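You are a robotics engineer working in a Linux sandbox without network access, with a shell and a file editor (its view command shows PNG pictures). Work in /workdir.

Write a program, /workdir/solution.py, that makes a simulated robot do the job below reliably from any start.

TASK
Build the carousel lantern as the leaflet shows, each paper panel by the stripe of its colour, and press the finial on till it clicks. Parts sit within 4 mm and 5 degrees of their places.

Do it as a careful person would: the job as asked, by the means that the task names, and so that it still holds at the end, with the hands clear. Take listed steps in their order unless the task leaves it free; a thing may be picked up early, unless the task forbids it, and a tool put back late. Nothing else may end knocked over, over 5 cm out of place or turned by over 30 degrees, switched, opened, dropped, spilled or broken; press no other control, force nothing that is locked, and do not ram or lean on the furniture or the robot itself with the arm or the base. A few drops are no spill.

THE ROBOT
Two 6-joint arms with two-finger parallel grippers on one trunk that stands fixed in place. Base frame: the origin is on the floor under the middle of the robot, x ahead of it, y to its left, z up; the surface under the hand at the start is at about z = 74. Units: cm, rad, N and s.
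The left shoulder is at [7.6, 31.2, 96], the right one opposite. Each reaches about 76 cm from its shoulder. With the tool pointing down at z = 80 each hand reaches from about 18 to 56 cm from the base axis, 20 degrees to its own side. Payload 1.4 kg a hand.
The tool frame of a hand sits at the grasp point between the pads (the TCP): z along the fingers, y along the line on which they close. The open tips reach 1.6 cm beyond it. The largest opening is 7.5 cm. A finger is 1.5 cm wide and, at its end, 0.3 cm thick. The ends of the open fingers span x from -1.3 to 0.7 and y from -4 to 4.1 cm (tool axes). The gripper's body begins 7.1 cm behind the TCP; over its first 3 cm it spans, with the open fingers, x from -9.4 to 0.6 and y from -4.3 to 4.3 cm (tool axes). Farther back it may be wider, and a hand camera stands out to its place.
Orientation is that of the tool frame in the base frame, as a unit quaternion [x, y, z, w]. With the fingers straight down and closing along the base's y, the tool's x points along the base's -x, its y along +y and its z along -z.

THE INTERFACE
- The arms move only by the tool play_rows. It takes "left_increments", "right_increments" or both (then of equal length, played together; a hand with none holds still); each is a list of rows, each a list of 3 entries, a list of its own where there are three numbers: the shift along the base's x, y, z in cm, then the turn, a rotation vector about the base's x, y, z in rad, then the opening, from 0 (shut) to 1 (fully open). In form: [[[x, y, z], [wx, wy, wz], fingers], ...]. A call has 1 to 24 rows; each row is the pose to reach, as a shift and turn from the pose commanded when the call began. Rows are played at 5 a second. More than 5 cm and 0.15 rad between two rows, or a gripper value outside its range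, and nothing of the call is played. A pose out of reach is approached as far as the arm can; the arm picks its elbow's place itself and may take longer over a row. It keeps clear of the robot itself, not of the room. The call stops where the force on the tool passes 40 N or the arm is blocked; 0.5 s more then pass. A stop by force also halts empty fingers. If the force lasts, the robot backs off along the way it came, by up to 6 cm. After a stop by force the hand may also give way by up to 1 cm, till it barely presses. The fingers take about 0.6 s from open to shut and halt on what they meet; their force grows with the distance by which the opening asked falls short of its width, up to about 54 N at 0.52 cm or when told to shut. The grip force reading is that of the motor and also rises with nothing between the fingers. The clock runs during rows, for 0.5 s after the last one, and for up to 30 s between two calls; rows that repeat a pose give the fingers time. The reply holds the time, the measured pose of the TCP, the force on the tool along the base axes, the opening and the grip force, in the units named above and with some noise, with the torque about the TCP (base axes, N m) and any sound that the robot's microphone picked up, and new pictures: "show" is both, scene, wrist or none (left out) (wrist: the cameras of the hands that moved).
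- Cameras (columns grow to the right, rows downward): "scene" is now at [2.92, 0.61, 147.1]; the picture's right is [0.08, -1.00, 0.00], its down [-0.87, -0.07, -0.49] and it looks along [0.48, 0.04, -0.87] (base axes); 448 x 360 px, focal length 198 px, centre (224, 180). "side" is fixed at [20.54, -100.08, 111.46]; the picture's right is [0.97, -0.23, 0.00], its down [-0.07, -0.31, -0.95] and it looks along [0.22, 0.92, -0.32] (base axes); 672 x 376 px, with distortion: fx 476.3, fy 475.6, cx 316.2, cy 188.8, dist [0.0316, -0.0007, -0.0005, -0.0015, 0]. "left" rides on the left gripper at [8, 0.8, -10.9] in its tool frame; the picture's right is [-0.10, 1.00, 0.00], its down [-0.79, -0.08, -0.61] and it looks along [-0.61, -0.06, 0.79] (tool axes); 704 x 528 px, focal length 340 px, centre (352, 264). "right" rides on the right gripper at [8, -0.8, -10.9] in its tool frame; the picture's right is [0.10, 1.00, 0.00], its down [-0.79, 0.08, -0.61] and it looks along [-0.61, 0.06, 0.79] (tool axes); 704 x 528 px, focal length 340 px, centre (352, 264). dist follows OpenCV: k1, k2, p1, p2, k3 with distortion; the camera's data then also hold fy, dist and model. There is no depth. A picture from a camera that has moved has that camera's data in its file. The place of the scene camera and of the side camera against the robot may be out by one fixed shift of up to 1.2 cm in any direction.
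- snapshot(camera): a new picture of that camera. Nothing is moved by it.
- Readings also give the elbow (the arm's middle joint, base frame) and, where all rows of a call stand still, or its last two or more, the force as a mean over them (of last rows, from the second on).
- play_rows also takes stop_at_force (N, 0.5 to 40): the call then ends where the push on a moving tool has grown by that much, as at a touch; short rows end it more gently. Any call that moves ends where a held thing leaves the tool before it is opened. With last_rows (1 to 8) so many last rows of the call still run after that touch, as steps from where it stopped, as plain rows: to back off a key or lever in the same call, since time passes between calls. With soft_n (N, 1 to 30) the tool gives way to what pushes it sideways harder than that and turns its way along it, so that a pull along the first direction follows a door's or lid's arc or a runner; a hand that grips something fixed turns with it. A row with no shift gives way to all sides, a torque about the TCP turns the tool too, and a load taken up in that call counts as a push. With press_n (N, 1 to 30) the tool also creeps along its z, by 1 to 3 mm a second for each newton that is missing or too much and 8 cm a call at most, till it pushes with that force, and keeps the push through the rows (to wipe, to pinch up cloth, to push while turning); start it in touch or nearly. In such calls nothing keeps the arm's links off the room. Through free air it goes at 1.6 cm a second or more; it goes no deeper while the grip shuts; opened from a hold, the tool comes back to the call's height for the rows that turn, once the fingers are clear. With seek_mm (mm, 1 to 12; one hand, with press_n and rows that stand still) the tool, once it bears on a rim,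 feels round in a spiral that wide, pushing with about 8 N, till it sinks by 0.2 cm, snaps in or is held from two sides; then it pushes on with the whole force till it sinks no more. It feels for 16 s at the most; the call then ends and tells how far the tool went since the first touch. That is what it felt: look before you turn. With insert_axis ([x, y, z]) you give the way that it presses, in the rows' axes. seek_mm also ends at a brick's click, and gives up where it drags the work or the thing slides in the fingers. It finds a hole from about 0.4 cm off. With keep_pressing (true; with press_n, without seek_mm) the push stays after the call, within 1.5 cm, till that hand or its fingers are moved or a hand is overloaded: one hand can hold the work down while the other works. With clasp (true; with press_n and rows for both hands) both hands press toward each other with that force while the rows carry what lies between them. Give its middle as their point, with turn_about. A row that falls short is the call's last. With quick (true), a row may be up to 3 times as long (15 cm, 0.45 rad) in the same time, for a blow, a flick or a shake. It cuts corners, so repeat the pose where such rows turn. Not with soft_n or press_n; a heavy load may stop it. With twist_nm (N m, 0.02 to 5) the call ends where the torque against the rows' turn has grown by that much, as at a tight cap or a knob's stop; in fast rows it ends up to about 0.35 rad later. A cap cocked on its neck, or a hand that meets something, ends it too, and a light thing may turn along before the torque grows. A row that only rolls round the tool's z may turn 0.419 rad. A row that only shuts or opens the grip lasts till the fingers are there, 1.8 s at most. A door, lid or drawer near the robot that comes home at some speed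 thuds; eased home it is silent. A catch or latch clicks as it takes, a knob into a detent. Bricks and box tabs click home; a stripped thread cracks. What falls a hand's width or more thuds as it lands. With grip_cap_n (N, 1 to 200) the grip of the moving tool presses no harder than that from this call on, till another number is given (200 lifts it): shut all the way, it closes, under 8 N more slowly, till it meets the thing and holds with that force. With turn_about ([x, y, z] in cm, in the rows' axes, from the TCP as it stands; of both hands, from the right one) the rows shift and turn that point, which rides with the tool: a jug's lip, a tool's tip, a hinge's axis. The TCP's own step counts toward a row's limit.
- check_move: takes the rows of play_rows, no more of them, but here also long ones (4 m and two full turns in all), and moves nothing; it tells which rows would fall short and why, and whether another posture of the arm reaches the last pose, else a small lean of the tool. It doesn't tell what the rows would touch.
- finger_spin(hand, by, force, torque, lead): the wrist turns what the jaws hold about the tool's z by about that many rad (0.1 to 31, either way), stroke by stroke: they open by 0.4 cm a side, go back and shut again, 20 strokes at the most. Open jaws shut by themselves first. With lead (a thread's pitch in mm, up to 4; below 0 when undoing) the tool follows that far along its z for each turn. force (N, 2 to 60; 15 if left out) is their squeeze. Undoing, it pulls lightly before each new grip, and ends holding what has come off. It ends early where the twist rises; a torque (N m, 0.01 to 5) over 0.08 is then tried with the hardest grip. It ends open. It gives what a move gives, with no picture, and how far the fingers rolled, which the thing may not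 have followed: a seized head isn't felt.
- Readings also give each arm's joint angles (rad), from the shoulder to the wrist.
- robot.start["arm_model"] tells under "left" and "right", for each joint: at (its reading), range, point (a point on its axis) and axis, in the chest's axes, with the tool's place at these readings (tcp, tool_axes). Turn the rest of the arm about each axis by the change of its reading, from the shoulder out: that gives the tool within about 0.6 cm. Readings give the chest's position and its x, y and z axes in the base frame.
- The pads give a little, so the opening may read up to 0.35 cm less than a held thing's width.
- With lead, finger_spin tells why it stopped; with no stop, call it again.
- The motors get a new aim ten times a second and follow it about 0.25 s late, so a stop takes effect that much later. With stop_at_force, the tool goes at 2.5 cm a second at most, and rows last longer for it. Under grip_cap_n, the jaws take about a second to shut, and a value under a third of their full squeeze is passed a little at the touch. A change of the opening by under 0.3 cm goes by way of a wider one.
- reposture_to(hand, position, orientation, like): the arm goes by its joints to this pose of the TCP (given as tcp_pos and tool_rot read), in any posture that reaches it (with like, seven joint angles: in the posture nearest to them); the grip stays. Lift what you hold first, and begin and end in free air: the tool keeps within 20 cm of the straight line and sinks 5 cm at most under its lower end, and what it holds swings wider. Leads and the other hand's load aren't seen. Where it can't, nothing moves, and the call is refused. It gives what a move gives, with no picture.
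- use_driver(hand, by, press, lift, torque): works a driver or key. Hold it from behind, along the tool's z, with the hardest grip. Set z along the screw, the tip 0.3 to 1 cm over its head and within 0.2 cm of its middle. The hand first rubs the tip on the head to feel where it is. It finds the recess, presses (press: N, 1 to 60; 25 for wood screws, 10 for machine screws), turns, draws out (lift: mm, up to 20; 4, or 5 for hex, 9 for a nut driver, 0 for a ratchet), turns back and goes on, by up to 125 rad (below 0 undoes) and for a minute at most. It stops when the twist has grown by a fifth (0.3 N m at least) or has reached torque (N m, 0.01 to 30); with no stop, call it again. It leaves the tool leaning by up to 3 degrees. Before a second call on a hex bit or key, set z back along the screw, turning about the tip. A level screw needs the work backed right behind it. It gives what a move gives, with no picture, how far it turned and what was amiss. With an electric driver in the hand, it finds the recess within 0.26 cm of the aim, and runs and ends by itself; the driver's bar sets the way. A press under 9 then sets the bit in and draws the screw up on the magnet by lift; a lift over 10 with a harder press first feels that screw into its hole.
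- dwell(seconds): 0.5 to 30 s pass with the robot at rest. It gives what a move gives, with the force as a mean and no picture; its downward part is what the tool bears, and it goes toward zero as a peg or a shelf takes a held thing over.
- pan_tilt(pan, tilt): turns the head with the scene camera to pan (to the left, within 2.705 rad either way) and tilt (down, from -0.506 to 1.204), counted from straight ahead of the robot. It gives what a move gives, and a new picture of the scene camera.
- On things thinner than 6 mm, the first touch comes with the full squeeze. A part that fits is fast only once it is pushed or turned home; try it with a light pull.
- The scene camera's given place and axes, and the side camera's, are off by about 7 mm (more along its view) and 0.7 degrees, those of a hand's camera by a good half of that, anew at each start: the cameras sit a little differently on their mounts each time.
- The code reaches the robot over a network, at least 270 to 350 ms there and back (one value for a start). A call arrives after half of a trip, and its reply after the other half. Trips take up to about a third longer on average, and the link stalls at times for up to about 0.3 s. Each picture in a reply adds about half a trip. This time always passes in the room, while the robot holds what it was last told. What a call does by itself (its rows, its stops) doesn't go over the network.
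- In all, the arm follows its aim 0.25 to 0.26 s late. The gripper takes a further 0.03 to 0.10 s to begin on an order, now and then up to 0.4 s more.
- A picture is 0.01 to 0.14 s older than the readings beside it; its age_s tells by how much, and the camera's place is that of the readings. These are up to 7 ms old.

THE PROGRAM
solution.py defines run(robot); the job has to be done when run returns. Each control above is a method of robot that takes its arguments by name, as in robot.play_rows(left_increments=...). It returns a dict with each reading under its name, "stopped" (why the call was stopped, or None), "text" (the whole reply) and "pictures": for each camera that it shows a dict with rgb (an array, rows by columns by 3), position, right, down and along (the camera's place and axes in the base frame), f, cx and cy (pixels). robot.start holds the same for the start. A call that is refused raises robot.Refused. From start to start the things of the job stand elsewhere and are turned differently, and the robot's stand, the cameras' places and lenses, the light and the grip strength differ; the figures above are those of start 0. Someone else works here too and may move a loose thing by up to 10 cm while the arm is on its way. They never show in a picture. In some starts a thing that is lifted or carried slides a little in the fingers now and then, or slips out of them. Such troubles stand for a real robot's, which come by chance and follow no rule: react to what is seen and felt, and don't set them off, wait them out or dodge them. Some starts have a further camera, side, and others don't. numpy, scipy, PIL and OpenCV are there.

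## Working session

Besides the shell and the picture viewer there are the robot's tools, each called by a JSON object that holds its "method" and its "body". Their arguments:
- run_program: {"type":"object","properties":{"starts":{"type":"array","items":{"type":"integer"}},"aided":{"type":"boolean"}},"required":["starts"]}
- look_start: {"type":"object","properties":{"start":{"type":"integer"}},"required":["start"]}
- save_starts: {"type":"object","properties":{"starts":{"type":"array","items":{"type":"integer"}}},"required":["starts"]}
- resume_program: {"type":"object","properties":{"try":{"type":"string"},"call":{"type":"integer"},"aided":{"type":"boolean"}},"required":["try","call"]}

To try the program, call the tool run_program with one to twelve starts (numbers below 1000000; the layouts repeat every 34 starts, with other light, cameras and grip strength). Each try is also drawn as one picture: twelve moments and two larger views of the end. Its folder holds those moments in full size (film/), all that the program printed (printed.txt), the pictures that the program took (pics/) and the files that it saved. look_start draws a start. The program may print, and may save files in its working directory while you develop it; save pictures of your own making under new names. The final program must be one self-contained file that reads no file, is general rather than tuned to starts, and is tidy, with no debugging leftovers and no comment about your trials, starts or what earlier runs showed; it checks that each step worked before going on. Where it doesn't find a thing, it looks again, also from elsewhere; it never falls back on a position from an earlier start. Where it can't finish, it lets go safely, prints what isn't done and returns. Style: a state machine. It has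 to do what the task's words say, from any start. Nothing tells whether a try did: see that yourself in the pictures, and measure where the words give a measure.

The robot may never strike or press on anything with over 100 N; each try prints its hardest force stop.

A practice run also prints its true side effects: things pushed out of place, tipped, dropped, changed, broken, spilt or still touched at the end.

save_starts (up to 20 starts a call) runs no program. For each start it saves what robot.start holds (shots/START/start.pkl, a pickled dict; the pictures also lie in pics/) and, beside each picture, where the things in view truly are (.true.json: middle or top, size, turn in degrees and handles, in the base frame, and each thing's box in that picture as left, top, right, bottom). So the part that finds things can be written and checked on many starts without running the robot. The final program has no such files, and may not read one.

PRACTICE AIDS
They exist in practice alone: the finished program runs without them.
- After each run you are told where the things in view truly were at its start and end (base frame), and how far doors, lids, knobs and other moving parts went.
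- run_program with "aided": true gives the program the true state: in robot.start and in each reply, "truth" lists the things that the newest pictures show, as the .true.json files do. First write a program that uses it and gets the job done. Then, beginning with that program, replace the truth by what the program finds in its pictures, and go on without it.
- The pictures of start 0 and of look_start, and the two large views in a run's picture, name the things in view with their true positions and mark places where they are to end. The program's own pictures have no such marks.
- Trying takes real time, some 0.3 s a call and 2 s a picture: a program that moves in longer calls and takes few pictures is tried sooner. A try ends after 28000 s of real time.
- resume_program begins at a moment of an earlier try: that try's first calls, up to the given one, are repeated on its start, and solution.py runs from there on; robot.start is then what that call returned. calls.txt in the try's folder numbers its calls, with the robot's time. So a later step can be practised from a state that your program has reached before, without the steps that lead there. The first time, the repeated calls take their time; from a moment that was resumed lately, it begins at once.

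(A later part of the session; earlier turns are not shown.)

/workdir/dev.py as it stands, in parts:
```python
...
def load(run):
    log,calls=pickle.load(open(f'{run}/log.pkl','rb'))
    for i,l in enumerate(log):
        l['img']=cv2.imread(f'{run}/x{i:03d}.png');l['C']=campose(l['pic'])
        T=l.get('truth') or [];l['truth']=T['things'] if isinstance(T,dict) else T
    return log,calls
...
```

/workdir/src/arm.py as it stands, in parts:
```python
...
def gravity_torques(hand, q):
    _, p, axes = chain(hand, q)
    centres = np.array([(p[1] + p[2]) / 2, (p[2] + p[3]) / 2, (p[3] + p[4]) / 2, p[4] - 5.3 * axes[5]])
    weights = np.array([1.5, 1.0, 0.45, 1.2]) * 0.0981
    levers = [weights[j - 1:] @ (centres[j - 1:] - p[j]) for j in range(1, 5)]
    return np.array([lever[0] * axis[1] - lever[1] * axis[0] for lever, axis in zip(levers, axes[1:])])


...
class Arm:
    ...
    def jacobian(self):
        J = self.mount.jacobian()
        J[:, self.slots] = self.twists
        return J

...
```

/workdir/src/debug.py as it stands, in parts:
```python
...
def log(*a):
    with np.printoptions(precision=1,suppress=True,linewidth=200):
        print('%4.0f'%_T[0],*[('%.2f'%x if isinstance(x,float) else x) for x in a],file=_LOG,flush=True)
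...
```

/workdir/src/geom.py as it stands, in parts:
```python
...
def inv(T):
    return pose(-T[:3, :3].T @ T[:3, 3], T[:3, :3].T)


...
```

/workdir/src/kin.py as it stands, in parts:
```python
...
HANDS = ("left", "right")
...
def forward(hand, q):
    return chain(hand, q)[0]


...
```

View /workdir/runs/017_start40/film.png

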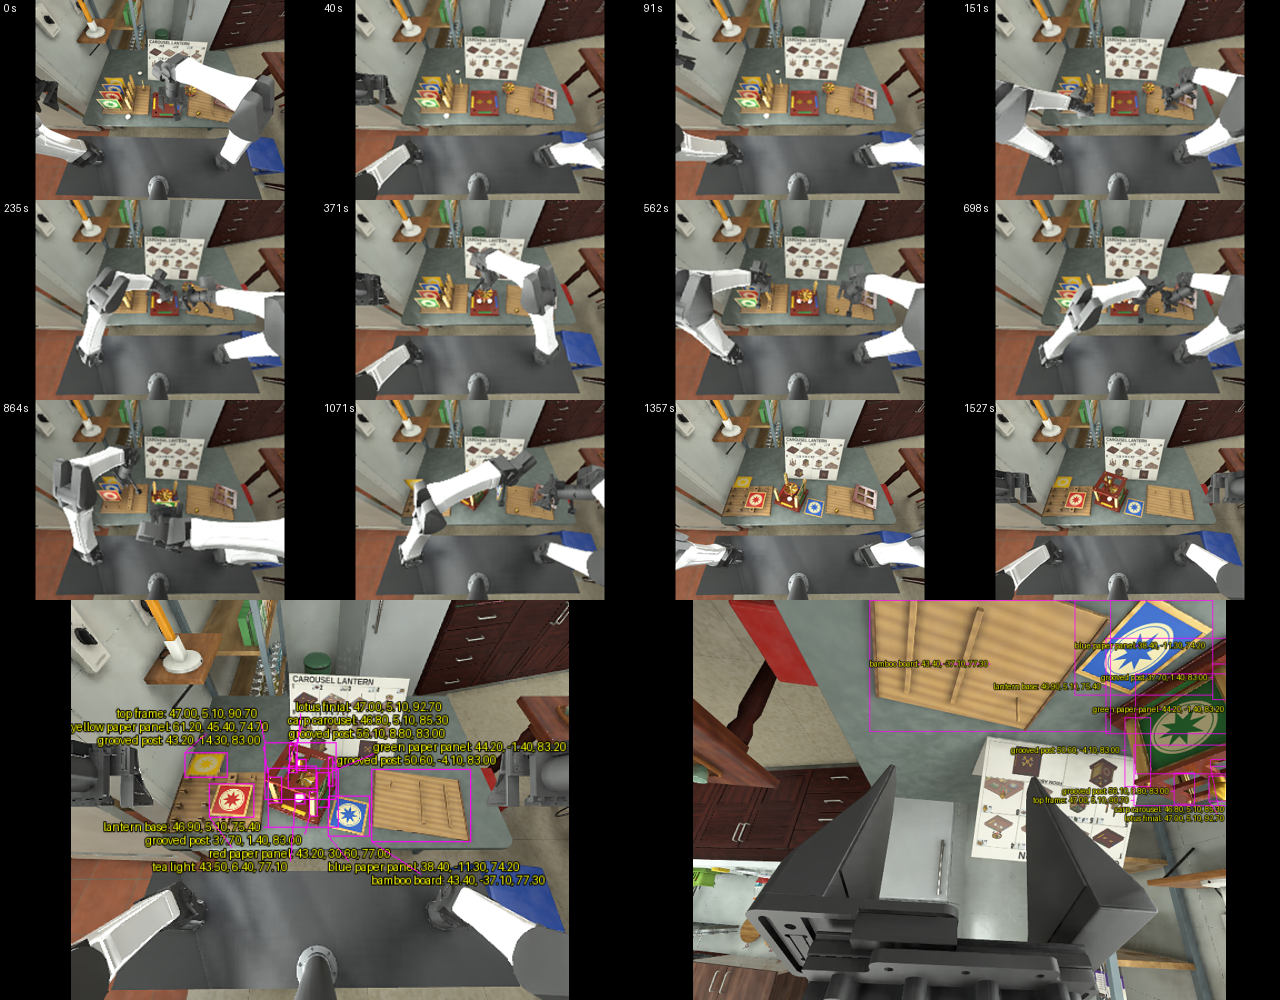

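```bash
cd /workdir; cat off.py | head -50; cat > t70.py <<'E'
import sys,pickle,zlib,numpy as np
np.set_printoptions(precision=3,suppress=True,linewidth=200)
run=sys.argv[1]
for n in map(int,sys.argv[2:]):
    d=pickle.loads(zlib.decompress(open('runs/%s/p%03d.pkl'%(run.replace('_','_start'),n),'rb').read()))
    for a in d['state']['arms'][:1]:
        print(n,d['cam'],d['call'],'read',a['read'],'aim',a['aim'],'err',a['errors'][:6])
E
python t70.py 017_40 208 210 212 214 216 218 220 222 224 226 228; sed -n 1125,1330p runs/017_start40/log.txt | grep -v -E "PIC|nudge" | cut -c1-200
```

```text
# offline helpers: load the modules, rebuild a logged state, overlay drawing
import pickle,json,glob,sys,time,os,zlib
os.chdir('/workdir')
MODS="geom kin shapes world vision arm plan parts".split()+[m for m in "choice skills job truth".split() if os.path.exists(f"/workdir/src/{m}.py")]
for _m in MODS: exec(compile(open(f'/workdir/src/{_m}.py').read(),f'/workdir/src/{_m}.py','exec'))
exec(open('/workdir/src/debug.py').read().replace("open('log.txt','a')","sys.stdout"))
exec(open('/workdir/viz.py').read())
np.set_printoptions(precision=3,suppress=True,linewidth=170)
class Stub:
    def __init__(s,start): s.start=start
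    def snapshot(s,camera): return {'pictures':{camera:s.pic},'text':''}
START0=pickle.load(open('/workdir/shots/0/start.pkl','rb'))
def rundir(run): return run if '/' in run else glob.glob('/workdir/runs/*%s_start%s'%tuple(run.split('_')))[0]
def picfile(run,n,cam):
    ns=[int(l.split()[2]) for l in open(run+'/log.txt') if ' PIC ' in l and l.split()[3]==cam]
    fs=sorted(glob.glob(f'{run}/pics/*_{cam}.png'),key=lambda f:int(f.split('/')[-1].split('_')[0]))[1+(cam=='scene'):]
    return fs[ns.index(n)]
def reload(run,n):
    run=rundir(run);d=pickle.loads(zlib.decompress(open(f'{run}/p{n:03d}.pkl','rb').read()));st=d['state']
    rig=Rig(Stub(START0));w=rig.world;kit=Kit(rig)
    B={b.name:b for b in w.nodes if isinstance(b,Body)};B.update({a.hand:a for a in rig.arms})
    for name,par,loc,slot in st['bodies']:
        assert B[name].slots.start==slot;B[name].parent=B.get(par);B[name].local=loc
    for a,s in zip(rig.arms,st['arms']):
        for k,v in s.items(): setattr(a,k,v)
        a.held=B.get(s['held']);a.refresh()
    rig.robot.pic=dict(d['data'],rgb=d['rgb'] if d.get('rgb') is not None else cv2.imread(picfile(run,n,d['cam']))[:,:,::-1])
    pic=rig.look_from_above() if d['cam']=='scene' else rig.look(B[d['cam']])
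    w.covariance=np.zeros((STATE_SIZE,STATE_SIZE));k=len(st['P']);w.covariance[:k,:k]=st['P'];pic.truth=d['truth'];pic.kit=kit;return pic,B
def fixflags(pic,B):
    kit=pic.kit
    for b in B.values():
        if isinstance(b,Part):
            b.is_stowed=b.is_snug=False
            if b.parent is kit.rack and isinstance(b,(Post,Spindle,Bar,Panel)) or b.parent is kit.base:
                b.is_stowed=True;b.is_snug=isinstance(b,(Post,Spindle,Bar));b.is_placed=b.parent is kit.base
def shot(run,n,names,sc=.85,crop=None,loc=False):
    pic,B=reload(run,n);fixflags(pic,B)
    bs=[B[k] for k in names]
    if loc: [pic.locate(b) for b in bs]
    return overlay(pic,bs,sc,crop,f'{run} {n}')
208 left 504 read [-0.181  0.592  1.481  1.331  0.943  1.78 ] aim [-0.183  0.566  1.47   1.34   0.943  1.782] err [ 0.005  0.014 -0.001  0.012 -0.026  0.089]
210 left 510 read [-0.531  0.874  0.51   1.128 -0.77  -0.856] aim [-0.53   0.88   0.53   1.127 -0.788 -0.848] err [ 0.005  0.014 -0.001  0.012 -0.026  0.089]
212 left 514 read [-0.531  0.875  0.509  1.129 -0.771 -0.856] aim [-0.53   0.88   0.53   1.127 -0.788 -0.848] err [ 0.005  0.014 -0.001  0.012 -0.026  0.088]
214 left 517 read [-0.55   0.825  0.649  1.016 -0.748 -0.839] aim [-0.554  0.784  0.683  0.988 -0.736 -0.832] err [ 0.005  0.014 -0.001  0.012 -0.026  0.088]
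216 left 520 read [-0.549  0.814  0.654  1.014 -0.744 -0.839] aim [-0.551  0.812  0.645  1.014 -0.741 -0.84 ] err [ 0.005  0.014 -0.001  0.012 -0.026  0.088]
218 left 523 read [-0.549  0.843  0.63   1.015 -0.745 -0.839] aim [-0.55   0.863  0.65   0.997 -0.744 -0.84 ] err [ 0.005  0.014 -0.001  0.012 -0.026  0.088]
220 left 527 read [-0.541  0.816  0.666  1.009 -0.755 -0.839] aim [-0.537  0.781  0.691  0.981 -0.77  -0.841] err [ 0.005  0.014 -0.001  0.012 -0.026  0.088]
222 left 531 read [-0.54   0.815  0.668  1.008 -0.755 -0.839] aim [-0.537  0.781  0.691  0.981 -0.77  -0.841] err [ 0.005  0.014 -0.001  0.012 -0.026  0.088]
224 left 538 read [-0.542  0.888  0.507  1.104 -0.755 -0.837] aim [-0.544  0.857  0.565  1.062 -0.752 -0.836] err [ 0.005  0.014 -0.001  0.012 -0.026  0.088]
226 left 545 read [-0.544  0.954  0.402  1.163 -0.761 -0.835] aim [-0.546  0.914  0.457  1.125 -0.757 -0.835] err [ 0.005  0.014 -0.001  0.012 -0.026  0.088]
228 left 553 read [-0.544  0.997  0.332  1.2   -0.759 -0.829] aim [-0.545  1.027  0.31   1.199 -0.746 -0.829] err [ 0.005  0.014 -0.002  0.012 -0.026  0.088]
1016   path left 2 gap 1.83 from 2.89
1023     see rack 0.65 chi 0 len 722 sh 0.20 far 1.0 mm[1.2 0.1 0.5] deg[0.1 -0.1 -0.1]
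1023     see blue panel 0.79 chi 404 len 521 sh 0.67 far 2.4 mm[1.1 -0.2 0.2] deg[-0.2 1.7 3.0]
1026     see rack 0.55 chi 0 len 553 sh 0.16 far 0.5 mm[-0.3 0.1 -0.2] deg[0.0 0.1 -0.0]
1026     see blue panel 0.74 chi 10 len 288 sh 0.64 far 1.0 mm[-0.2 0.8 -0.1] deg[0.1 0.1 0.2]
1030 set mm[0.1 -0.3 -0.2] deg[0.2 0.2 0.3]
1032 grip blue panel 0.30 56.30
1032     see blue panel 0.75 chi 0 len 221 sh 0.49 far 1.6 mm[0.8 -0.0 0.2] deg[-0.0 0.4 -1.3]
1035     see blue panel 0.77 chi 0 len 352 sh 0.48 far 0.4 mm[-0.4 -0.5 -0.4] deg[-0.2 0.1 0.1]
1035 held mm[-0.0 0.0 -0.3] deg[0.0 -0.1 -0.2]
1035 == BRING blue panel cpu 168.18
1035 way 1.43 1.43 1 slack 0.00
1035   path right 2 gap 3.05 from 4.26
1041   path left 4 gap 0.67 from 0.93
1050     see blue panel 0.62 chi 1 len 353 sh 0.48 far 1.0 mm[-1.1 0.2 0.1] deg[0.1 0.4 0.2]
1050   path right 2 gap 4.29 from 3.01
1061     MISS base 0.27 chi 4 len 2101 sh 0.79 far 1.2 
1061     guess base []
1061     see blue panel 0.96 chi 1 len 870 sh 0.92 far 1.7 mm[-1.9 -2.0 -0.0] deg[0.1 0.2 0.0]
1061     see blue panel 0.64 chi 0 len 353 sh 0.48 far 0.2 mm[-0.0 -0.0 -0.0] deg[-0.0 -0.0 0.0]
1061 == FIT blue panel cpu 175.42
1065     MISS base 0.24 chi 2 len 2012 sh 0.73 far 1.6 
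1065     guess base []
1065     see blue panel 0.95 chi 2 len 868 sh 0.89 far 1.2 mm[1.1 -0.2 -0.8] deg[0.0 -0.1 -0.1]
1065     see blue panel 0.61 chi 0 len 356 sh 0.48 far 0.2 mm[-0.0 -0.1 -0.0] deg[-0.0 0.0 0.0]
1065   vague 0.86
1065   path right 2 gap 3.66 from 4.28
1071     MISS base 0.14 chi 0 len 2430 sh 0.84 far 0.9 
1071     guess base []
1071     see blue panel 0.99 chi 1 len 734 sh 0.93 far 0.7 mm[0.3 -0.3 -0.8] deg[-0.2 0.0 -0.1]
1071     see blue panel 0.62 chi 2 len 359 sh 0.47 far 0.4 mm[0.0 -0.1 -0.0] deg[-0.0 -0.0 -0.0]
1071   vague again 0.81
1071   lined [0.  0.9 4.6] [ 0.6 -0.4  0.5]
1080     MISS base 0.13 chi 1 len 2473 sh 0.87 far 0.4 
1080     guess base []
1080     see blue panel 0.95 chi 4 len 732 sh 0.94 far 1.2 mm[-0.4 -0.3 1.2] deg[0.1 0.0 -0.0]
1080     see blue panel 0.63 chi 0 len 348 sh 0.48 far 0.3 mm[0.0 -0.1 -0.0] deg[-0.0 0.0 -0.0]
1080   vague 0.81
1080   lined [ 0.4  0.4 -2.8] [-0.   0.4  0.1]
1085     MISS base 0.14 chi 14 len 2454 sh 0.86 far 1.1 
1085     guess base []
1085     see blue panel 0.97 chi 2 len 737 sh 0.95 far 0.8 mm[-0.2 -0.1 -0.8] deg[-0.0 0.1 -0.0]
1085     see blue panel 0.64 chi 0 len 343 sh 0.48 far 0.3 mm[0.0 -0.0 -0.0] deg[-0.0 0.0 -0.0]
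1085   vague 0.80
1085   lined [-0.4  0.5  1.5] [ 0.3  0.2 -0.1]
1090     MISS base 0.13 chi 1 len 2400 sh 0.82 far 0.4 
1090     guess base []
1090     see blue panel 0.99 chi 0 len 712 sh 0.91 far 0.2 mm[0.1 0.0 0.1] deg[0.0 -0.0 0.0]
1090     see blue panel 0.65 chi 1 len 352 sh 0.47 far 0.3 mm[0.0 -0.0 -0.0] deg[-0.0 0.0 -0.0]
1090 >> FIT plain blue panel mm[-0.1 -0.5 -5.8] deg[-0.8 0.8 0.1] [ 0.1 12.5]
1090 == SEAT blue panel cpu 181.49
1094     MISS base 0.17 chi 3 len 2310 sh 0.79 far 0.8 
1094     guess base []
1094     see blue panel 0.98 chi 1 len 603 sh 0.80 far 0.6 mm[0.6 -0.5 -1.0] deg[-0.0 0.0 -0.0]
1094     MISS base 0.26 chi 13 len 654 sh 0.19 far 2.5 
1094     guess base []
1094     see blue panel 0.62 chi 1 len 400 sh 0.44 far 0.2 mm[0.0 -0.0 -0.0] deg[-0.0 -0.0 -0.0]
1094 >> SEAT blue panel mm[0.0 0.0 89.2] deg[-0.5 0.6 0.1] 0.02 8.98 [ 5.1 -8.3  1.5]
1094 == SEAT blue panel cpu 182.94
1099     MISS base 0.18 chi 0 len 2047 sh 0.65 far 0.8 
1099     guess base []
1099     see blue panel 0.97 chi 1 len 521 sh 0.67 far 0.5 mm[0.0 -1.1 -0.5] deg[-0.2 -0.0 -0.1]
1099     MISS base 0.21 chi 6 len 1032 sh 0.36 far 2.2 
1099     guess base []
1099     see blue panel 0.60 chi 0 len 373 sh 0.32 far 0.1 mm[0.0 -0.0 -0.0] deg[-0.0 0.0 -0.0]
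1099 >> SEAT blue panel mm[-0.4 -0.9 55.5] deg[-0.6 0.5 0.0] 0.10 5.62 [ 5.  -8.7  1.1]
1099 == SEAT blue panel cpu 184.51
1104     MISS base 0.20 chi 1 len 1885 sh 0.59 far 0.4 
1104     guess base []
1104     see blue panel 0.92 chi 2 len 561 sh 0.66 far 0.9 mm[-0.1 -0.3 0.7] deg[-0.1 -0.0 -0.1]
1104     MISS base 0.23 chi 4 len 959 sh 0.36 far 1.7 
1104     guess base []
1104 >> SEAT blue panel mm[0.5 -0.2 29.7] deg[-0.1 -0.1 -0.2] 0.08 2.98 [-0.7  0.1  2. ]
1104 == SEAT blue panel cpu 186.01
1110     MISS base 0.26 chi 1 len 1812 sh 0.57 far 0.7 
1110     guess base []
1110     see blue panel 0.96 chi 0 len 408 sh 0.50 far 0.5 mm[-0.8 -0.2 -0.3] deg[0.0 0.1 0.1]
1110 >> SEAT blue panel mm[-0.5 0.3 0.8] deg[0.2 -0.1 0.2] 0.08 0.10 [-0.3 -0.8  2.3]
1110 == RELEASE blue panel cpu 186.91
1116 == CHECK blue panel cpu 186.93
1116     MISS base 0.25 chi 7 len 743 sh 0.37 far 1.4 
1116     guess base []
1116     MISS base 0.18 chi 0 len 1984 sh 0.96 far 0.4 
1116     guess base []
1116     MISS blue panel 0.18 chi 1 len 371 sh 0.52 far 1.1 
1116     guess blue panel [(0.36, 45.0, -7.0)]
1116   path left 2 gap 3.27 from 1.63
1124   path right 2 gap 4.29 from 3.65
1128     MISS base 0.14 chi 2 len 1617 sh 0.92 far 0.7 
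1128     guess base []
1128     MISS rack 0.38 chi 0 len 479 sh 0.70 far 0.5 
1128     guess rack []
1128     MISS blue panel 0.19 chi 0 len 791 sh 0.60 far 1.6 
1128     guess blue panel [(0.53, 40.0, -4.0), (0.39, 28.0, -10.0), (0.37, 52.0, -10.0), (0.35, 33.0, -1.0)]
1128       try [40.3 -4.2 77. ] 90.00 0.65 0.03
1128     FOUND blue panel 0.65 0.06 True mm[405.9 -30.6 769.3] deg[87.7 56.0 -85.9]
1128   path right 2 gap 4.14 from 4.28
1133     MISS base 0.23 chi 1 len 1368 sh 0.75 far 1.0 
1133     guess base []
1133     see rack 0.53 chi 0 len 121 sh 0.38 far 0.3 mm[0.4 0.0 0.3] deg[0.0 -0.0 -0.0]
1133     see tray 0.84 chi 1 len 520 sh 0.19 far 0.6 mm[-0.7 0.0 -0.5] deg[0.0 0.1 -0.1]
1133     see blue panel 0.71 chi 5 len 500 sh 0.44 far 5.0 mm[5.5 2.6 4.4] deg[0.7 3.2 0.5]
1133     see finial 0.54 chi 1 len 83 sh 0.34 far 0.3 mm[-0.2 -0.1 0.1] deg[0.0 -0.0 -0.0]
1133 >> CHECK blue panel True mm[-68.6 -5.3 -4.2] deg[21.3 92.2 -18.3]
1133 TROUBLE Trouble('the blue panel does not sit right')
1133 == RECOVER blue panel cpu 192.10
1133 == CHOOSE blue panel cpu 192.10
1133 pick blue panel inf []
1133 pick yellow panel 0.48 left
1133 == TAKE yellow panel cpu 192.40
1136   path left 2 gap 2.27 from 3.15
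1140     see rack 0.89 chi 1 len 678 sh 0.35 far 1.0 mm[0.1 1.4 -0.4] deg[0.1 0.0 -0.0]
1143     see rack 0.76 chi 0 len 667 sh 0.26 far 1.0 mm[0.4 0.7 -0.6] deg[0.1 -0.0 0.0]
1143     see yellow panel 0.72 chi 2 len 737 sh 0.68 far 1.8 mm[0.4 -1.5 -0.2] deg[0.1 2.6 0.0]
1146     see rack 0.78 chi 0 len 779 sh 0.27 far 1.0 mm[0.4 0.6 0.5] deg[0.1 -0.1 0.0]
1146     see yellow panel 0.76 chi 4 len 452 sh 0.69 far 0.7 mm[0.3 0.2 0.1] deg[-0.0 -0.1 -0.0]
1151 set mm[-0.7 -0.9 -0.7] deg[-0.7 0.0 0.5]
1153 grip yellow panel 0.31 55.80
1153     see yellow panel 0.78 chi 1 len 387 sh 0.50 far 0.9 mm[-0.4 1.4 -0.3] deg[0.7 0.5 -0.3]
1156     see yellow panel 0.72 chi 2 len 326 sh 0.53 far 1.9 mm[-0.0 4.9 1.6] deg[1.2 -0.1 -0.2]
1156 held mm[1.5 -0.2 -1.0] deg[-0.2 2.0 -0.1]
1156 == BRING yellow panel cpu 193.01
1156 way 0.47 0.47 1 slack 0.00
1156   path left 2 gap 0.67 from 1.46
1163     MISS base 0.11 chi 1 len 1189 sh 0.40 far 0.6 
1163     guess base []
1163     see yellow panel 0.81 chi 4 len 345 sh 0.50 far 2.0 mm[-1.5 5.0 -0.1] deg[3.0 0.6 -0.2]
1163   path right 2 gap 4.10 from 4.12
1168     see yellow panel 0.92 chi 13 len 1143 sh 0.90 far 2.3 mm[-0.5 0.4 -1.8] deg[1.3 0.1 -0.2]
1168     MISS base 0.09 chi 1 len 1155 sh 0.39 far 1.0 
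1168     guess base []
1168     see yellow panel 0.68 chi 1 len 358 sh 0.50 far 0.6 mm[-0.0 -0.3 0.1] deg[-0.0 0.0 0.0]
1168 TROUBLE Changed('the yellow panel has slid in the fingers')
1168 == RECOVER yellow panel cpu 195.11
1171 == BRING yellow panel cpu 195.12
1171 way 3.20 3.20 1 slack 0.00
1171   path left 2 gap 0.67 from 1.27
1173     MISS base 0.05 chi 1 len 1152 sh 0.43 far 1.6 
1173     guess base [(0.27, 46.0, 6.0)]
1173       try [46.2  6.1 76.8] 0.00 0.92 0.30
1173     FOUND base 0.92 -0.30 True mm[462.8 58.4 768.0] deg[-0.0 0.0 -113.1]
1173     see yellow panel 0.73 chi 1 len 351 sh 0.50 far 0.9 mm[-0.0 -3.2 -0.3] deg[-1.1 -0.0 -0.0]
1173 TROUBLE Changed('the base has moved')
1173 == RECOVER yellow panel cpu 195.97
1173 == BRING yellow panel cpu 195.97
1173 way inf inf 1 slack 1.00
1173 == SET_DOWN yellow panel cpu 196.19
1173   path left 2 gap 1.11 from 1.33
1178     see rack 0.92 chi 26 len 1039 sh 0.42 far 3.2 mm[3.3 -0.6 -0.2] deg[0.0 -0.1 -0.6]
1181     see rack 0.86 chi 0 len 704 sh 0.27 far 0.8 mm[0.3 0.6 -0.4] deg[0.0 -0.0 0.0]
1181     see yellow panel 0.79 chi 2 len 341 sh 0.51 far 0.7 mm[0.0 0.2 -0.1] deg[0.0 0.0 -0.1]
```

```bash
cd /workdir; export OMP_NUM_THREADS=1 OPENBLAS_NUM_THREADS=1; cat > t71.py <<'E'
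exec(open('/workdir/off.py').read())
import re
def states(run):
    out=[]
    for f in sorted(glob.glob(run+'/p[0-9]*.pkl')):
        d=pickle.loads(zlib.decompress(open(f,'rb').read()))
        out.append((d['call'],d['state']['arms']))
    return out
data={}
for run in sorted(glob.glob('runs/017_start*')+glob.glob('runs/016_start*')):
    S=states(run)
    for k,hand in enumerate(HANDS):
        last=None;rows=[]
        for call,arms in S:
            a=arms[k]
            if last is not None and np.allclose(last['aim'],a['aim']): continue
            big=last is not None and np.abs(a['read']-last['read'])
            last=a
            if big is False or not np.all(a['lean']!=0) or big.max()<0.15: continue
            rows.append((call,a['read'],a['aim'],a['lean'],big,a['trail'],a['held']))
        data[run,hand]=rows
pickle.dump(data,open('/tmp/trail.pkl','wb'))
print({k:len(v) for k,v in data.items()})
E
python t71.py | tail -1 | cut -c1-600
cat > t72.py <<'E'
exec(open('/workdir/off.py').read())
data=pickle.load(open('/tmp/trail.pkl','rb'))
for (run,hand),rows in data.items():
    for half,rr in (('all',rows),('1st',rows[:len(rows)//2]),('2nd',rows[len(rows)//2:])):
        A=[];b=[]
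        for call,read,aim,lean,big,trail,held in rr:
            T=forward(hand,aim);J=jacobian(hand,aim);Ji=np.linalg.inv(J)
            g=np.zeros((6,4));g[1:5]=np.diag(gravity_torques(hand,read))
            for j in range(6):
                if big[j]>0.05:
                    A.append(np.concatenate([np.eye(6)[j]*lean[j],-Ji[j],g[j]]));b.append(aim[j]-read[j])
        A=np.array(A);b=np.array(b);w=np.ones(len(b))
        for it in range(5):
            x=np.linalg.lstsq(A*w[:,None],b*w,rcond=None)[0];r=b-A@x;w=1/np.sqrt(1+(r/0.006)**2)
        if half=='all': print(run[5:],hand,len(rr),'F',x[:6]*1e3,'g',x[12:]*1e3,'rms %.1f'%(1e3*np.median(abs(r))))
        print('      ',half,'d mm',x[6:9]*10,'e mrad',x[9:12]*1e3)
E
python t72.py | sed 's/  */ /g' | tail -96 | head -64
```

```text
{('runs/016_start25', 'left'): 70, ('runs/016_start25', 'right'): 51, ('runs/016_start26', 'left'): 89, ('runs/016_start26', 'right'): 48, ('runs/016_start27', 'left'): 67, ('runs/016_start27', 'right'): 55, ('runs/016_start28', 'left'): 59, ('runs/016_start28', 'right'): 75, ('runs/016_start29', 'left'): 64, ('runs/016_start29', 'right'): 87, ('runs/016_start30', 'left'): 79, ('runs/016_start30', 'right'): 52, ('runs/016_start31', 'left'): 66, ('runs/016_start31', 'right'): 65, ('runs/016_start32', 'left'): 62, ('runs/016_start32', 'right'): 63, ('runs/016_start33', 'left'): 83, ('runs/016_st
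017_start34 left 77 F [ 5.661 18.651 13.491 12.547 11.698 8.456] g [ 0.135 -0.41 0.316 -10.507] rms 2.4
 all d mm [-0.866 -0.67 0.216] e mrad [-1.151 2.572 0.058]
 1st d mm [-0.85 -0.296 -0.063] e mrad [-0.633 3.571 1.189]
 2nd d mm [-0.947 -1.259 0.719] e mrad [-1.878 1.181 -1.406]
017_start34 right 79 F [ 4.725 18.606 13.036 11.198 11.455 8.25 ] g [ -0.101 -0.471 0.403 -10.877] rms 2.7
 all d mm [-0.446 -0.411 -0.143] e mrad [-3.169 1.709 0.707]
 1st d mm [-0.381 -0.141 -0.077] e mrad [-2.766 1.413 1.668]
 2nd d mm [-0.426 -0.56 -0.632] e mrad [-4.466 3.508 0.454]
017_start35 left 73 F [ 5.839 19.037 15.755 11.113 9.799 11.02 ] g [ 0.125 -0.819 -1.8 -10.202] rms 3.1
 all d mm [ 0.434 -0.088 -0.006] e mrad [ 1.917 0.032 -1.759]
 1st d mm [-0.033 0.185 -1.682] e mrad [ 2.879 3.341 -1.723]
 2nd d mm [0.611 0.098 0.455] e mrad [ 2.459 -0.967 -1.727]
017_start35 right 58 F [ 2.851 17.1 13.974 9.964 13.077 7.944] g [ 0.013 -0.09 -2.668 -5.702] rms 3.4
 all d mm [-0.319 -0.548 -1.643] e mrad [ 0.115 1.77 -3.392]
 1st d mm [-0.189 -0.095 -2.904] e mrad [-0.039 2.296 -4.036]
 2nd d mm [-0.234 -0.85 -0.876] e mrad [-0.221 0.521 -2.994]
017_start40 left 101 F [ 3.066 18.84 11.873 9.499 12.042 9.83 ] g [ -0.303 -0.477 0.623 -12.012] rms 3.4
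 all d mm [0.299 0.455 0.304] e mrad [0.774 3.063 0.685]
 1st d mm [-0.139 0.627 -0.232] e mrad [1.481 4.465 0.17 ]
 2nd d mm [0.254 0.322 0.084] e mrad [0.858 3.583 0.255]
017_start40 right 48 F [ 6.291 14.257 12.209 12.17 13.475 10.407] g [-0.083 -0.106 -2.374 -4.616] rms 3.4
 all d mm [-0.23 -0.59 -0.679] e mrad [-1.579 1.778 -0.749]
 1st d mm [ 0.406 -0.043 -0.464] e mrad [-0.288 -0.391 -1.447]
 2nd d mm [-0.767 -1.156 -1.237] e mrad [-3.471 3.901 -0.069]
017_start41 left 63 F [ 2.295 12.369 14.545 15.156 11.617 7.292] g [ 0.792 -1.053 0.504 -9.091] rms 2.8
 all d mm [-0.544 -0.568 0.28 ] e mrad [-0.254 -0.54 -0.125]
 1st d mm [-0.324 -0.638 0.671] e mrad [ 0.388 0.656 -0.124]
 2nd d mm [-1.106 -0.781 -0.048] e mrad [-0.808 -1.937 -0.892]
017_start41 right 85 F [ 4.82 20.773 14.249 10.427 10.63 11.825] g [ -0.243 -0.348 -0.38 -10.195] rms 2.9
 all d mm [-0.253 -0.374 -0.451] e mrad [-0.624 0.283 -0.084]
 1st d mm [-1.021 -0.731 -0.933] e mrad [-1.068 1.459 -0.76 ]
 2nd d mm [0.98 0.051 0.8 ] e mrad [-0.993 -2.152 0.808]
017_start44 left 67 F [ 4.071 19.363 13.256 13.584 9.896 8.2 ] g [-0.093 -0.413 -1.333 -9.587] rms 2.7
 all d mm [-0.925 -0.371 -0.165] e mrad [-0.071 1.336 -1.388]
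 1st d mm [-0.793 -0.482 -0.555] e mrad [-1.002 0.417 -0.419]
 2nd d mm [-1.338 -0.449 -0.024] e mrad [ 0.208 2.62 -2.944]
017_start44 right 68 F [ 4.252 19.378 14.722 13.343 9.831 11.871] g [ -0.144 -0.404 -1.83 -12.879] rms 2.8
 all d mm [-0.1 -0.168 -0.442] e mrad [-1.993 -1.06 -2.086]
 1st d mm [ 0.563 0.426 -0.998] e mrad [ 0.221 -3.987 -0.62 ]
 2nd d mm [-0.328 -0.608 -0.412] e mrad [-3.81 0.472 -3.381]
017_start48 left 107 F [ 4.167 21.645 13.21 11.143 13.137 9.762] g [-0.317 -0.519 0.478 -9.31 ] rms 2.5
 all d mm [-1.05 -0.813 1.238] e mrad [1.576 0.882 1.267]
 1st d mm [-0.898 -0.826 1.03 ] e mrad [ 1.732 -0.028 1.002]
 2nd d mm [-0.514 -0.616 1.438] e mrad [0.812 1.439 2.113]
017_start48 right 49 F [ 5.97 16.811 13.909 12.374 11.491 11.222] g [ -0.017 -0.548 -0.741 -14.768] rms 2.2
 all d mm [-0.321 0.451 0.135] e mrad [1.339 0.559 1.168]
 1st d mm [0.029 0.782 0.281] e mrad [ 2.947 -0.116 1.5 ]
 2nd d mm [-0.538 0.297 0.158] e mrad [0.093 1.726 0.711]
017_start49 left 79 F [ 3.923 20.018 13.121 12.733 13.086 8.339] g [ -0.346 0.167 -4.011 -12.468] rms 2.6
 all d mm [ 0.275 0.839 -0.33 ] e mrad [-0.273 1.841 1.915]
 1st d mm [ 0.373 0.912 -0.824] e mrad [-0.359 2.572 1.726]
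 2nd d mm [ 0.105 0.867 -0.636] e mrad [0.158 1.818 2.205]
017_start49 right 67 F [ 3.738 17.345 14.613 11.784 12.017 9.535] g [ -0.238 -0.085 -4.094 -17.317] rms 2.4
 all d mm [-1.087 0.4 -0.926] e mrad [-0.517 1.316 2.954]
 1st d mm [-0.919 0.599 -0.721] e mrad [-0.352 0.418 3.315]
 2nd d mm [-1.152 0.04 -0.875] e mrad [-0.58 1.747 2.034]
017_start52 left 66 F [ 3.254 22.387 13.784 12.763 12.255 11.867] g [ -0.164 -0.687 1.633 -11.32 ] rms 2.6
 all d mm [0.077 1.172 0.091] e mrad [2.052 0.764 1.818]
 1st d mm [-0.104 1.285 0.088] e mrad [2.181 1.662 1.519]
 2nd d mm [ 0.365 0.84 -0.034] e mrad [ 1.386 -0.523 1.877]
017_start52 right 64 F [ 5.099 20.128 14.255 12.314 13.066 9.89 ] g [ -0.279 -0.573 -2.08 -13.287] rms 2.7
 all d mm [-0.036 -0.022 0.168] e mrad [ 0.454 -1.633 -0.033]
 1st d mm [ 0.002 0.236 -0.614] e mrad [ 0.887 -0.039 0.103]
 2nd d mm [-0.212 -0.343 0.375] e mrad [-0.257 -2.409 -0.604]
```

```bash
cd /workdir; export OMP_NUM_THREADS=1 OPENBLAS_NUM_THREADS=1; cat > t73.py <<'E'
exec(open('/workdir/off.py').read())
import re
rows=[]
for run in sorted(glob.glob('runs/017_start*')+glob.glob('runs/016_start*')+glob.glob('runs/015_start*')):
    L=open(run+'/log.txt').read().split('\n');last=None;pend=[];state=None
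    def st(n): return pickle.loads(zlib.decompress(open(f'{run}/p{n:03d}.pkl','rb').read()))['state']['arms']
    for l in L:
        w=l.split()
        if len(w)<3: continue
        if w[1]=='==': state=w[2]
        if w[1]=='PIC':
            n=int(w[2])
            if pend and last:
                A,B=st(last),st(n)
                k=int(np.abs(A[1]['read']-B[1]['read']).max()>np.abs(A[0]['read']-B[0]['read']).max())
                q=A[k]['read'].copy()
                for t,v,s in pend:
                    rows.append((run[5:],t,s,q.copy(),*v));q+=v[1]*1e-3
            last=n;pend=[]
        if w[1]=='nudge':
            v=[np.array(x.split(),float) for x in re.findall(r'\[([^\]]*)\]',l)]
            if len(v)==3: pend.append((int(w[0]),v,state))
pickle.dump(rows,open('/tmp/nud.pkl','wb'))
for B in ('015','016','017'):
  for lo,hi in ((0,.5),(.5,.6),(.6,.7),(.7,.8),(.8,.9),(.9,1.1),(1.1,1.4),(1.4,3)):
    R=[r for r in rows if lo<=r[3][2]<hi and r[0].startswith(B)]
    if R:
        E=np.array([r[5]-r[4] for r in R])
        print(B,lo,hi,len(R),'mean',E.mean(0).round(1),'rms',np.sqrt((E**2).mean(0)).round(1))
E
python t73.py
```

```text
015 0 0.5 16 mean [  0.3  21.2 -61.  -29.6  -2.9  -2.8] rms [ 1.7 27.4 68.4 38.2  4.6  4.1]
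015 0.5 0.6 26 mean [ -0.5  11.8 -27.2 -11.8  -1.8   0.6] rms [ 1.4 17.5 42.4 20.2  5.2  3.4]
015 0.6 0.7 48 mean [  0.    1.  -11.9   6.2  -0.8   0.1] rms [ 1.9  9.6 24.4 11.   3.5  4.3]
015 0.7 0.8 94 mean [ 0.   1.6 -2.   1.4 -0.5  0.3] rms [ 1.3  6.8 15.2  8.9  3.8  5.4]
015 0.8 0.9 70 mean [ 0.3 -0.2  2.8 -2.4 -0.5  0.4] rms [ 2.   6.4 13.5 10.   3.6  5.8]
015 0.9 1.1 342 mean [-0.2  2.8  0.8 -1.2  0.3  1.1] rms [1.4 6.5 6.9 6.3 2.6 4.2]
015 1.1 1.4 275 mean [-0.1  0.4 -0.8  0.6  0.2  0.2] rms [1.7 5.  4.3 3.9 2.7 4.5]
015 1.4 3 684 mean [-0.1 -1.5 -1.2 -1.6  3.6  0.1] rms [ 2.3  8.4  4.2  9.  12.8  4.4]
016 0.5 0.6 6 mean [-0.9  5.4  3.5 -6.7  4.2 -1.4] rms [ 1.7  9.7  6.8 10.4 10.1  4.7]
016 0.6 0.7 27 mean [-0.1  1.2 -3.3  1.5  0.2  0.6] rms [ 1.3  5.6 12.8  5.2  4.2  6.4]
016 0.7 0.8 40 mean [ 0.2  2.8 -3.   1.5 -0.5  0.4] rms [ 1.2  5.9 14.   7.1  3.3  4.1]
016 0.8 0.9 105 mean [ 0.2 -0.3  1.6 -1.5 -0.3  0.2] rms [1.2 5.3 6.3 5.1 2.6 5.1]
016 0.9 1.1 396 mean [ 0.1  0.4  0.6 -0.5  0.1  0.3] rms [1.7 4.3 6.2 4.8 4.1 5.3]
016 1.1 1.4 212 mean [ 0.1  0.  -0.4 -0.2 -0.1  0.1] rms [2.7 4.2 3.6 3.8 3.  4.5]
016 1.4 3 628 mean [-0.7  0.2 -0.6  0.3  0.3  1.6] rms [3.1 5.8 2.4 4.  3.2 6.1]
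017 0 0.5 13 mean [ -0.1   4.  -11.6   5.6  -0.1   0.5] rms [ 0.8 13.9 30.5 16.4  1.4  2. ]
017 0.5 0.6 15 mean [-0.   0.7 -9.5  1.4 -0.2  0.8] rms [ 1.   7.6 26.   9.7  2.5  2.3]
017 0.6 0.7 17 mean [-0.9 -0.9 -7.9  3.7  1.3  0. ] rms [ 1.4  8.8 19.  10.9  2.9  2.2]
017 0.7 0.8 20 mean [ 0.6 -1.5  4.2 -1.7 -1.7 -0.9] rms [1.4 5.  9.5 5.9 3.4 2.1]
017 0.8 0.9 149 mean [-0.1 -0.1  0.7  0.  -0.1 -0.1] rms [1.2 4.4 6.3 4.3 1.8 2.3]
017 0.9 1.1 344 mean [-0.1  0.5  0.3  0.1  0.1  0.1] rms [1.2 4.6 5.1 4.2 2.3 2. ]
017 1.1 1.4 242 mean [-0.1  0.7 -1.  -0.5 -0.4  0.1] rms [1.4 3.7 3.4 6.  5.2 2. ]
017 1.4 3 396 mean [ 0.   0.5 -0.2  0.1  0.5  0.4] rms [2.  6.1 2.4 4.1 6.3 2.7]
```

```bash
cd /workdir; export OMP_NUM_THREADS=1 OPENBLAS_NUM_THREADS=1; cat > t74.py <<'E'
import pickle,numpy as np
np.set_printoptions(precision=1,suppress=True,linewidth=200)
rows=pickle.load(open('/tmp/nud.pkl','rb'))
for r in rows:
    if r[3][2]<0.75 and not r[0].startswith('015') and r[0]!='017_start40': print(r[0],r[1],r[2],'%.2f'%r[3][2],r[4],r[5],r[6][2])
E
python t74.py
```

```text
016_start25 640 FIT 0.68 [  0.    0.    7.7   0.    0.  -12. ] [  1.3   1.6   0.5   2.    1.5 -21.6] 22.0
016_start25 642 FIT 0.69 [ 0.   0.  -0.   0.   5.9 11.8] [ 1.6  6.3 -4.3  0.3  1.1 17.8] 27.8
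016_start25 644 FIT 0.69 [  0.   -6.    0.    0.    0.  -12.3] [  1.7   0.4  -1.6   1.9   0.1 -18.7] 27.8
016_start25 645 FIT 0.69 [-0.  -5.7  0.  -0.   0.  11.4] [ 0.1 -0.4  1.6 -1.9  0.1 21.4] 27.8
016_start25 646 FIT 0.69 [ -0.   -0.   -0.    0.    0.  -16.7] [ -0.    4.5 -19.1   9.5   0.  -28.2] 27.8
016_start25 649 FIT 0.68 [ 0.   7.5 -0.   0.   4.5 17.6] [ 1.6  5.8 -0.2 -0.1  0.5 31.5] 27.8
016_start25 651 FIT 0.68 [ -0.   -0.   -0.    0.    3.6 -14.2] [ -0.2   0.2   0.6   0.4   0.6 -24.9] 27.8
016_start25 652 FIT 0.68 [-0.  -0.  -0.  -0.   2.9 14.7] [ 0.1  1.  -2.9  2.  -0.7 23. ] 27.8
016_start25 663 FIT 0.67 [  0.  -11.5  -0.    0.    3.8   3.6] [-0.4  8.3 -9.7  2.3  2.9 -0.2] 27.8
016_start25 664 FIT 0.66 [  0.  -17.9   0.   -0.   -0.   -5.2] [ -0.2 -26.7  19.1  -6.4   0.3  -4.9] 27.8
016_start25 666 FIT 0.68 [ 0.   0.  -0.  -3.7 -0.   5. ] [ 0.1  1.6 -3.2 -3.8 -0.2 10.1] 27.8
016_start25 667 FIT 0.68 [  0.  -0.   0.   0.  -0. -10.] [ -0.3  -0.1  -2.3   3.6   0.4 -13.2] 27.8
016_start25 669 FIT 0.68 [ 0.   3.9  0.  -0.  -0.  12. ] [ 0.1  2.1  3.7 -3.4 -0.5 21.8] 27.8
016_start25 671 FIT 0.70 [  0.   0.  -0.   0.  -0. -10.] [ -0.2   2.5   5.5  -3.4  -0.  -16.1] 27.8
016_start25 673 FIT 0.70 [ 0.  -9.9 -0.   0.  -0.   8.6] [  2.3   2.1 -11.    9.    0.6  14.4] 27.8
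016_start25 674 FIT 0.69 [ 0.  -7.7  0.  -0.   1.3  4.1] [-0.9 -4.6  4.5 -1.3 -0.3  3.4] 27.8
016_start25 677 FIT 0.71 [ 0.   0.  -0.  -5.   1.9 -0. ] [-0.5  4.6 -1.6 -1.3  1.4 -1.7] 27.8
016_start25 678 FIT 0.70 [ 0.  -0.  -9.1  0.  -0.  -7. ] [  0.5   0.7  -2.2   1.   -1.2 -10.1] 22.0
016_start25 680 FIT 0.70 [ 0.  -0.  -9.2 -0.  -0.   4.6] [ 0.2  1.8 -7.4  5.   0.1  8.5] 27.5
016_start25 681 FIT 0.69 [ 0.  -0.  -6.7 -0.  -0.  -0. ] [ -0.5   2.8 -27.7  14.   -0.3   0.9] 28.9
016_start25 683 FIT 0.67 [ 0.   8.3  0.  -0.  -0.  -0. ] [ 0.   5.1 10.   0.1  1.3  0.2] 27.8
016_start25 793 TAKE 0.70 [-0.  12.9 -0.   0.  28.6 -5.7] [-4.5 21.1 -8.8  3.5 48.2 -6.8] 22.0
016_start25 795 TAKE 0.69 [  0.   -0.   -6.1  -0.  -16.6   3.4] [ -0.9   0.1 -27.2   4.1 -19.4  11. ] 22.0
016_start25 796 TAKE 0.66 [ 0.  -0.  15.3  9.2  0.  -8.6] [  0.9   2.2 -10.6  18.5  -0.9 -13.6] 22.0
016_start25 797 TAKE 0.65 [ 0.  -0.  18.1 -0.   0.   4.7] [-0.6 -1.4 24.   4.   0.1  8.3] 35.2
016_start25 799 TAKE 0.68 [  0.    0.   -0.  -13.7   6.4  -0. ] [ -0.3  -1.4  -4.3 -17.5   6.9  -0.4] 30.5
016_start25 801 TAKE 0.67 [ 0.   0.   0.  12.4 -7.5 -0. ] [-0.1  1.  -2.7 12.  -3.6 -0.1] 30.5
016_start26 263 TAKE 0.60 [-0.   4.5  0.  -0.   0.   9.2] [ -2.3  -4.4 -29.1   7.    0.1  15.6] 22.0
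016_start26 265 TAKE 0.57 [-0.  18.2 14.  -0.   9.  -7.6] [ -3.8  24.9  18.7 -23.5  32.7 -19. ] 22.0
016_start26 266 TAKE 0.59 [  0.   -9.9  -0.   16.2 -20.8   0. ] [ -1.5  -6.9  -1.9  13.1 -18.5   0.7] 18.2
016_start26 905 FIT 0.75 [-0.  -9.5  0.  -0.   4.   2.4] [-0.2 -3.2  2.4 -1.6  0.4  5.1] 19.0
016_start26 909 FIT 0.75 [ 0.  -5.1  0.  -0.   2.4  5. ] [-0.5 -5.5  8.1 -2.1  1.2 10.9] 19.0
016_start28 637 TAKE 0.74 [-0.  -0.  12.9  7.5  0.   3.8] [-0.1 -3.3 -0.8 14.7  0.1  2.1] 16.0
016_start28 639 TAKE 0.74 [ 0.  10.   0.   3.5 -2.3 -0. ] [  0.5  15.3 -14.3  12.   -1.9  -0. ] 26.9
016_start28 891 TAKE 0.56 [ 6.5  0.  -0.  -8.4  0.   0. ] [  6.5  17.1  14.3 -16.   -0.1   1.2] 17.5
016_start28 892 TAKE 0.57 [ -0.  -19.2  -9.    0.    4.9  -3.5] [-0.7 -6.2 -5.  -0.2  9.3 -3.5] 13.2
016_start28 894 TAKE 0.56 [ -0.  -11.2  -5.4   0.   -9.1  -0.6] [  0.3 -18.1  -9.2  -5.2 -13.8  -0.3] 16.4
016_start28 896 TAKE 0.56 [-0.   0.  16.8  0.   6.2 -0.9] [ 0.2 -0.3 20.5 -0.3  5.6 -0.1] 17.5
016_start29 398 TAKE 0.75 [ 0.   6.7  0.   9.6 -8.9  0. ] [  2.3   2.8  -6.3   3.7 -13.5   0.9] 22.0
016_start29 400 TAKE 0.74 [ 0.   6.6  0.  11.2  6.2 -2.9] [  0.7  29.6 -49.2  31.9   1.   -5.2] 22.0
016_start29 401 TAKE 0.69 [ 0.  -0.   0.  16.3  0.   4. ] [-1.  -0.8 -3.1  5.1 -0.1  7.3] 22.0
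016_start29 402 TAKE 0.69 [ 0.  -0.   0.  16.3  0.  -5.2] [-0.3  0.7 -2.1 20.3 -1.6 -6.9] 22.0
016_start29 1559 TAKE 0.70 [ -0.    0.    6.9 -12.6  19.3  -2.3] [-0.9  5.6  7.7 -4.1 30.3 -1.5] 26.4
016_start29 1560 TAKE 0.71 [ -0.   -0.   -8.7  -6.1 -11.8   0. ] [ -2.7  -0.2 -48.3  -4.1 -12.7   0.1] 24.3
016_start29 1562 TAKE 0.66 [ 0.  10.2 18.1 15.6  7.  -1.8] [ 3.   4.5 45.7 18.8  9.2 -1.4] 25.8
016_start29 1563 TAKE 0.71 [ -0.   -0.  -17.3 -10.3  -9.5   3.3] [  0.7   1.3   3.  -28.4 -14.3   1.6] 13.2
016_start29 1565 TAKE 0.71 [ -0.  -12.3  -0.    0.    9.   -3.7] [-1.2 -4.5  4.6  0.3  7.7 -5.4] 13.2
016_start29 1566 TAKE 0.72 [-0.  -8.2 -0.  -4.6 -0.   0. ] [-0.8 -0.1 -3.6 -0.6 -0.7  0.5] 13.2
016_start30 1104 TAKE 0.72 [ -0.  -13.9   0.    7.3  -0.   -0. ] [-0.9 -9.7  5.9  7.3 -2.7 -3.1] 23.0
016_start30 1105 TAKE 0.73 [-0.  -4.7 -0.  -4.1  0.   3.5] [ 0.3 -1.4  4.9 -5.  -0.3  3.3] 23.0
016_start30 1107 TAKE 0.73 [-0.  -5.8 -0.  -3.2  0.   0.6] [-0.6 -0.4 -0.3 -0.4  1.3 -0.3] 23.0
016_start30 1108 TAKE 0.73 [ 0.  -5.4 -0.  -3.  -0.   0.9] [  1.3  -1.9 -24.3   0.9  -1.3   2.2] 23.0
016_start30 1110 TAKE 0.71 [-0.   0.  16.3  3.2 -2.5 -2.6] [ 0.3  0.8 17.7 13.2  0.  -0.8] 23.0
016_start30 1111 TAKE 0.72 [ -0.    0.   -0.  -10.5   0.    2.4] [  1.   -0.   -4.9 -17.9  -0.9   0.5] 21.9
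017_start41 1391 FIT 0.75 [-0.  -0.   0.  -5.9  0.   4.2] [ 1.  -0.5  0.4 -6.4 -0.5  4.8] 21.8
017_start41 1476 TAKE 0.38 [ 7.3  0.  14.5  6.3  0.   0. ] [ 8.1  1.1 16.8 15.1  1.3  0.9] 34.2
017_start41 1478 TAKE 0.40 [ -0.    0.   -0.  -14.4   0.    3.5] [  0.1 -10.5  41.  -39.6   0.2   4.8] 32.9
017_start41 1479 TAKE 0.44 [ -0.  -10.1  -0.    0.   -4.8  -3.7] [ 0.2 -6.3 10.2 -6.1 -6.1 -2.2] 32.9
017_start41 1481 TAKE 0.45 [-0.  -8.8 -0.   0.   0.  -1.3] [  0.4   2.4 -16.9   0.5  -0.3   0.1] 32.9
017_start48 474 TAKE 0.60 [ -0.    0.    9.7 -10.   11.9  -2.8] [ -1.3  -0.3  18.8 -18.4   8.4  -1.4] 27.0
017_start48 476 TAKE 0.62 [-0.   0.  -7.6  5.9  4.8 -2.3] [-0.9 -0.9  2.   1.8  6.3  0.3] 27.0
017_start48 1293 FIT 0.74 [-0.  -7.3  0.  -0.  -0.   8.5] [ 0.5 -7.1  2.4 -6.2 -2.9  5.6] 21.8
017_start48 1296 FIT 0.73 [ 0.   2.8  0.   3.  -0.  -0. ] [ 2.3 -4.8 14.6 -6.6 -3.2 -3.3] 21.8
017_start48 1298 FIT 0.73 [-0.  -0.   0.  -0.  -0.   5.4] [  1.2  -6.3  13.9 -11.2  -3.9   0.9] 21.8
017_start52 1320 TAKE 0.75 [ 0.  -0.   0.   4.6  8.9  0. ] [ 0.6 -0.1  0.7 -0.2  9.8 -0.2] 27.0
017_start53 234 TAKE 0.57 [  0.    6.6  -0.    0.    7.4 -15.4] [  1.1  11.9 -19.4  10.4   8.7 -18.4] 27.0
017_start53 236 TAKE 0.55 [ 0.  -0.   6.4 -0.  -7.  -3.7] [ 0.4  0.   1.6  0.2 -4.3 -4.9] 27.0
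017_start53 237 TAKE 0.55 [ 0.  -0.   5.1 -0.  -3.3 -1.9] [ 1.2 -8.1 21.9 -9.1 -2.2  0.2] 29.7
017_start53 239 TAKE 0.57 [ 0.   0.  -0.  -5.9 -3.3 -1.6] [ 0.2  3.1 -6.1 -0.6 -3.7 -1.8] 20.1
017_start56 289 TAKE 0.59 [-0.  14.4 12.1  0.  17.9  5.5] [-0.1  3.4 25.3 -1.7 21.2  8.2] 27.0
017_start56 291 TAKE 0.62 [-0.   5.5 -0.  -8.5 -0.   6.2] [ -2.8  -4.4  13.7 -14.8   0.3   3.4] 19.5
017_start58 1302 TAKE 0.74 [ -0.    0.    5.9 -12.1  20.1  -8. ] [-2.1 -0.7 -0.6 -4.6 27.6 -7.4] 27.3
017_start58 1304 TAKE 0.74 [ -0.    0.    8.7 -11.7  -9.9  -2. ] [ -0.2  -1.6  13.3 -15.4 -13.6  -0.5] 31.1
017_start58 1395 TAKE 0.69 [-0.   9.1 -0.   0.  12.8 -1. ] [-2.4 -0.7 -0.8  1.8 16.8  0.3] 28.5
017_start58 1396 TAKE 0.69 [-0.  11.6  0.  -8.8 -0.   0. ] [-0.2  5.3 -2.  -8.1 -0.8 -0.2] 28.5
017_start58 1398 TAKE 0.69 [-0.   5.5  0.   0.  -0.  -3.3] [ -0.6   7.8 -13.9   5.7  -0.1  -1.8] 28.5
017_start58 1399 TAKE 0.68 [-0.  -0.   8.7 -0.  -0.  -2.9] [-0.9 -5.6 12.2 -5.6  0.9 -5. ] 28.5
017_start58 1401 TAKE 0.69 [ 0.   0.   6.3  0.  -0.   5.5] [-0.7  4.8 -8.4  3.2  0.1  5.1] 26.5
017_start58 1402 TAKE 0.68 [ 0.  -0.   7.4 -0.  -0.  -5.2] [-0.1 -3.7  7.3 -3.2 -0.6 -3.2] 34.9
017_start58 1929 TAKE 0.60 [-0.  20.6 11.   4.1 20.9 -3.5] [-2.  42.  -8.1 29.  28.7 -8.3] 37.2
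017_start58 1931 TAKE 0.59 [ -0.  -13.9  -8.6  -7.1  -0.   10.4] [ -0.3 -23.7 -16.  -17.   -0.2  17. ] 33.0
017_start58 1933 TAKE 0.58 [-0.  12.  13.   8.6 -8.9 -4.5] [  1.4   6.   15.    9.2 -15.7  -3. ] 39.1
017_start58 1934 TAKE 0.59 [-0.  -0.  -0.   4.8  8.1 -1.5] [-0.7  1.  -2.6  4.7  5.1  0.7] 38.0
017_start59 744 TAKE 0.68 [ 8.7 -0.   6.6 -0.  12.5  0. ] [ 9.5 -1.7  0.9 -1.6 17.6  0.6] 26.5
017_start59 746 TAKE 0.68 [ -0.    0.   -0.   14.  -13.3   6. ] [ -0.2   0.8  -1.6  18.3 -13.   11.3] 29.8
```

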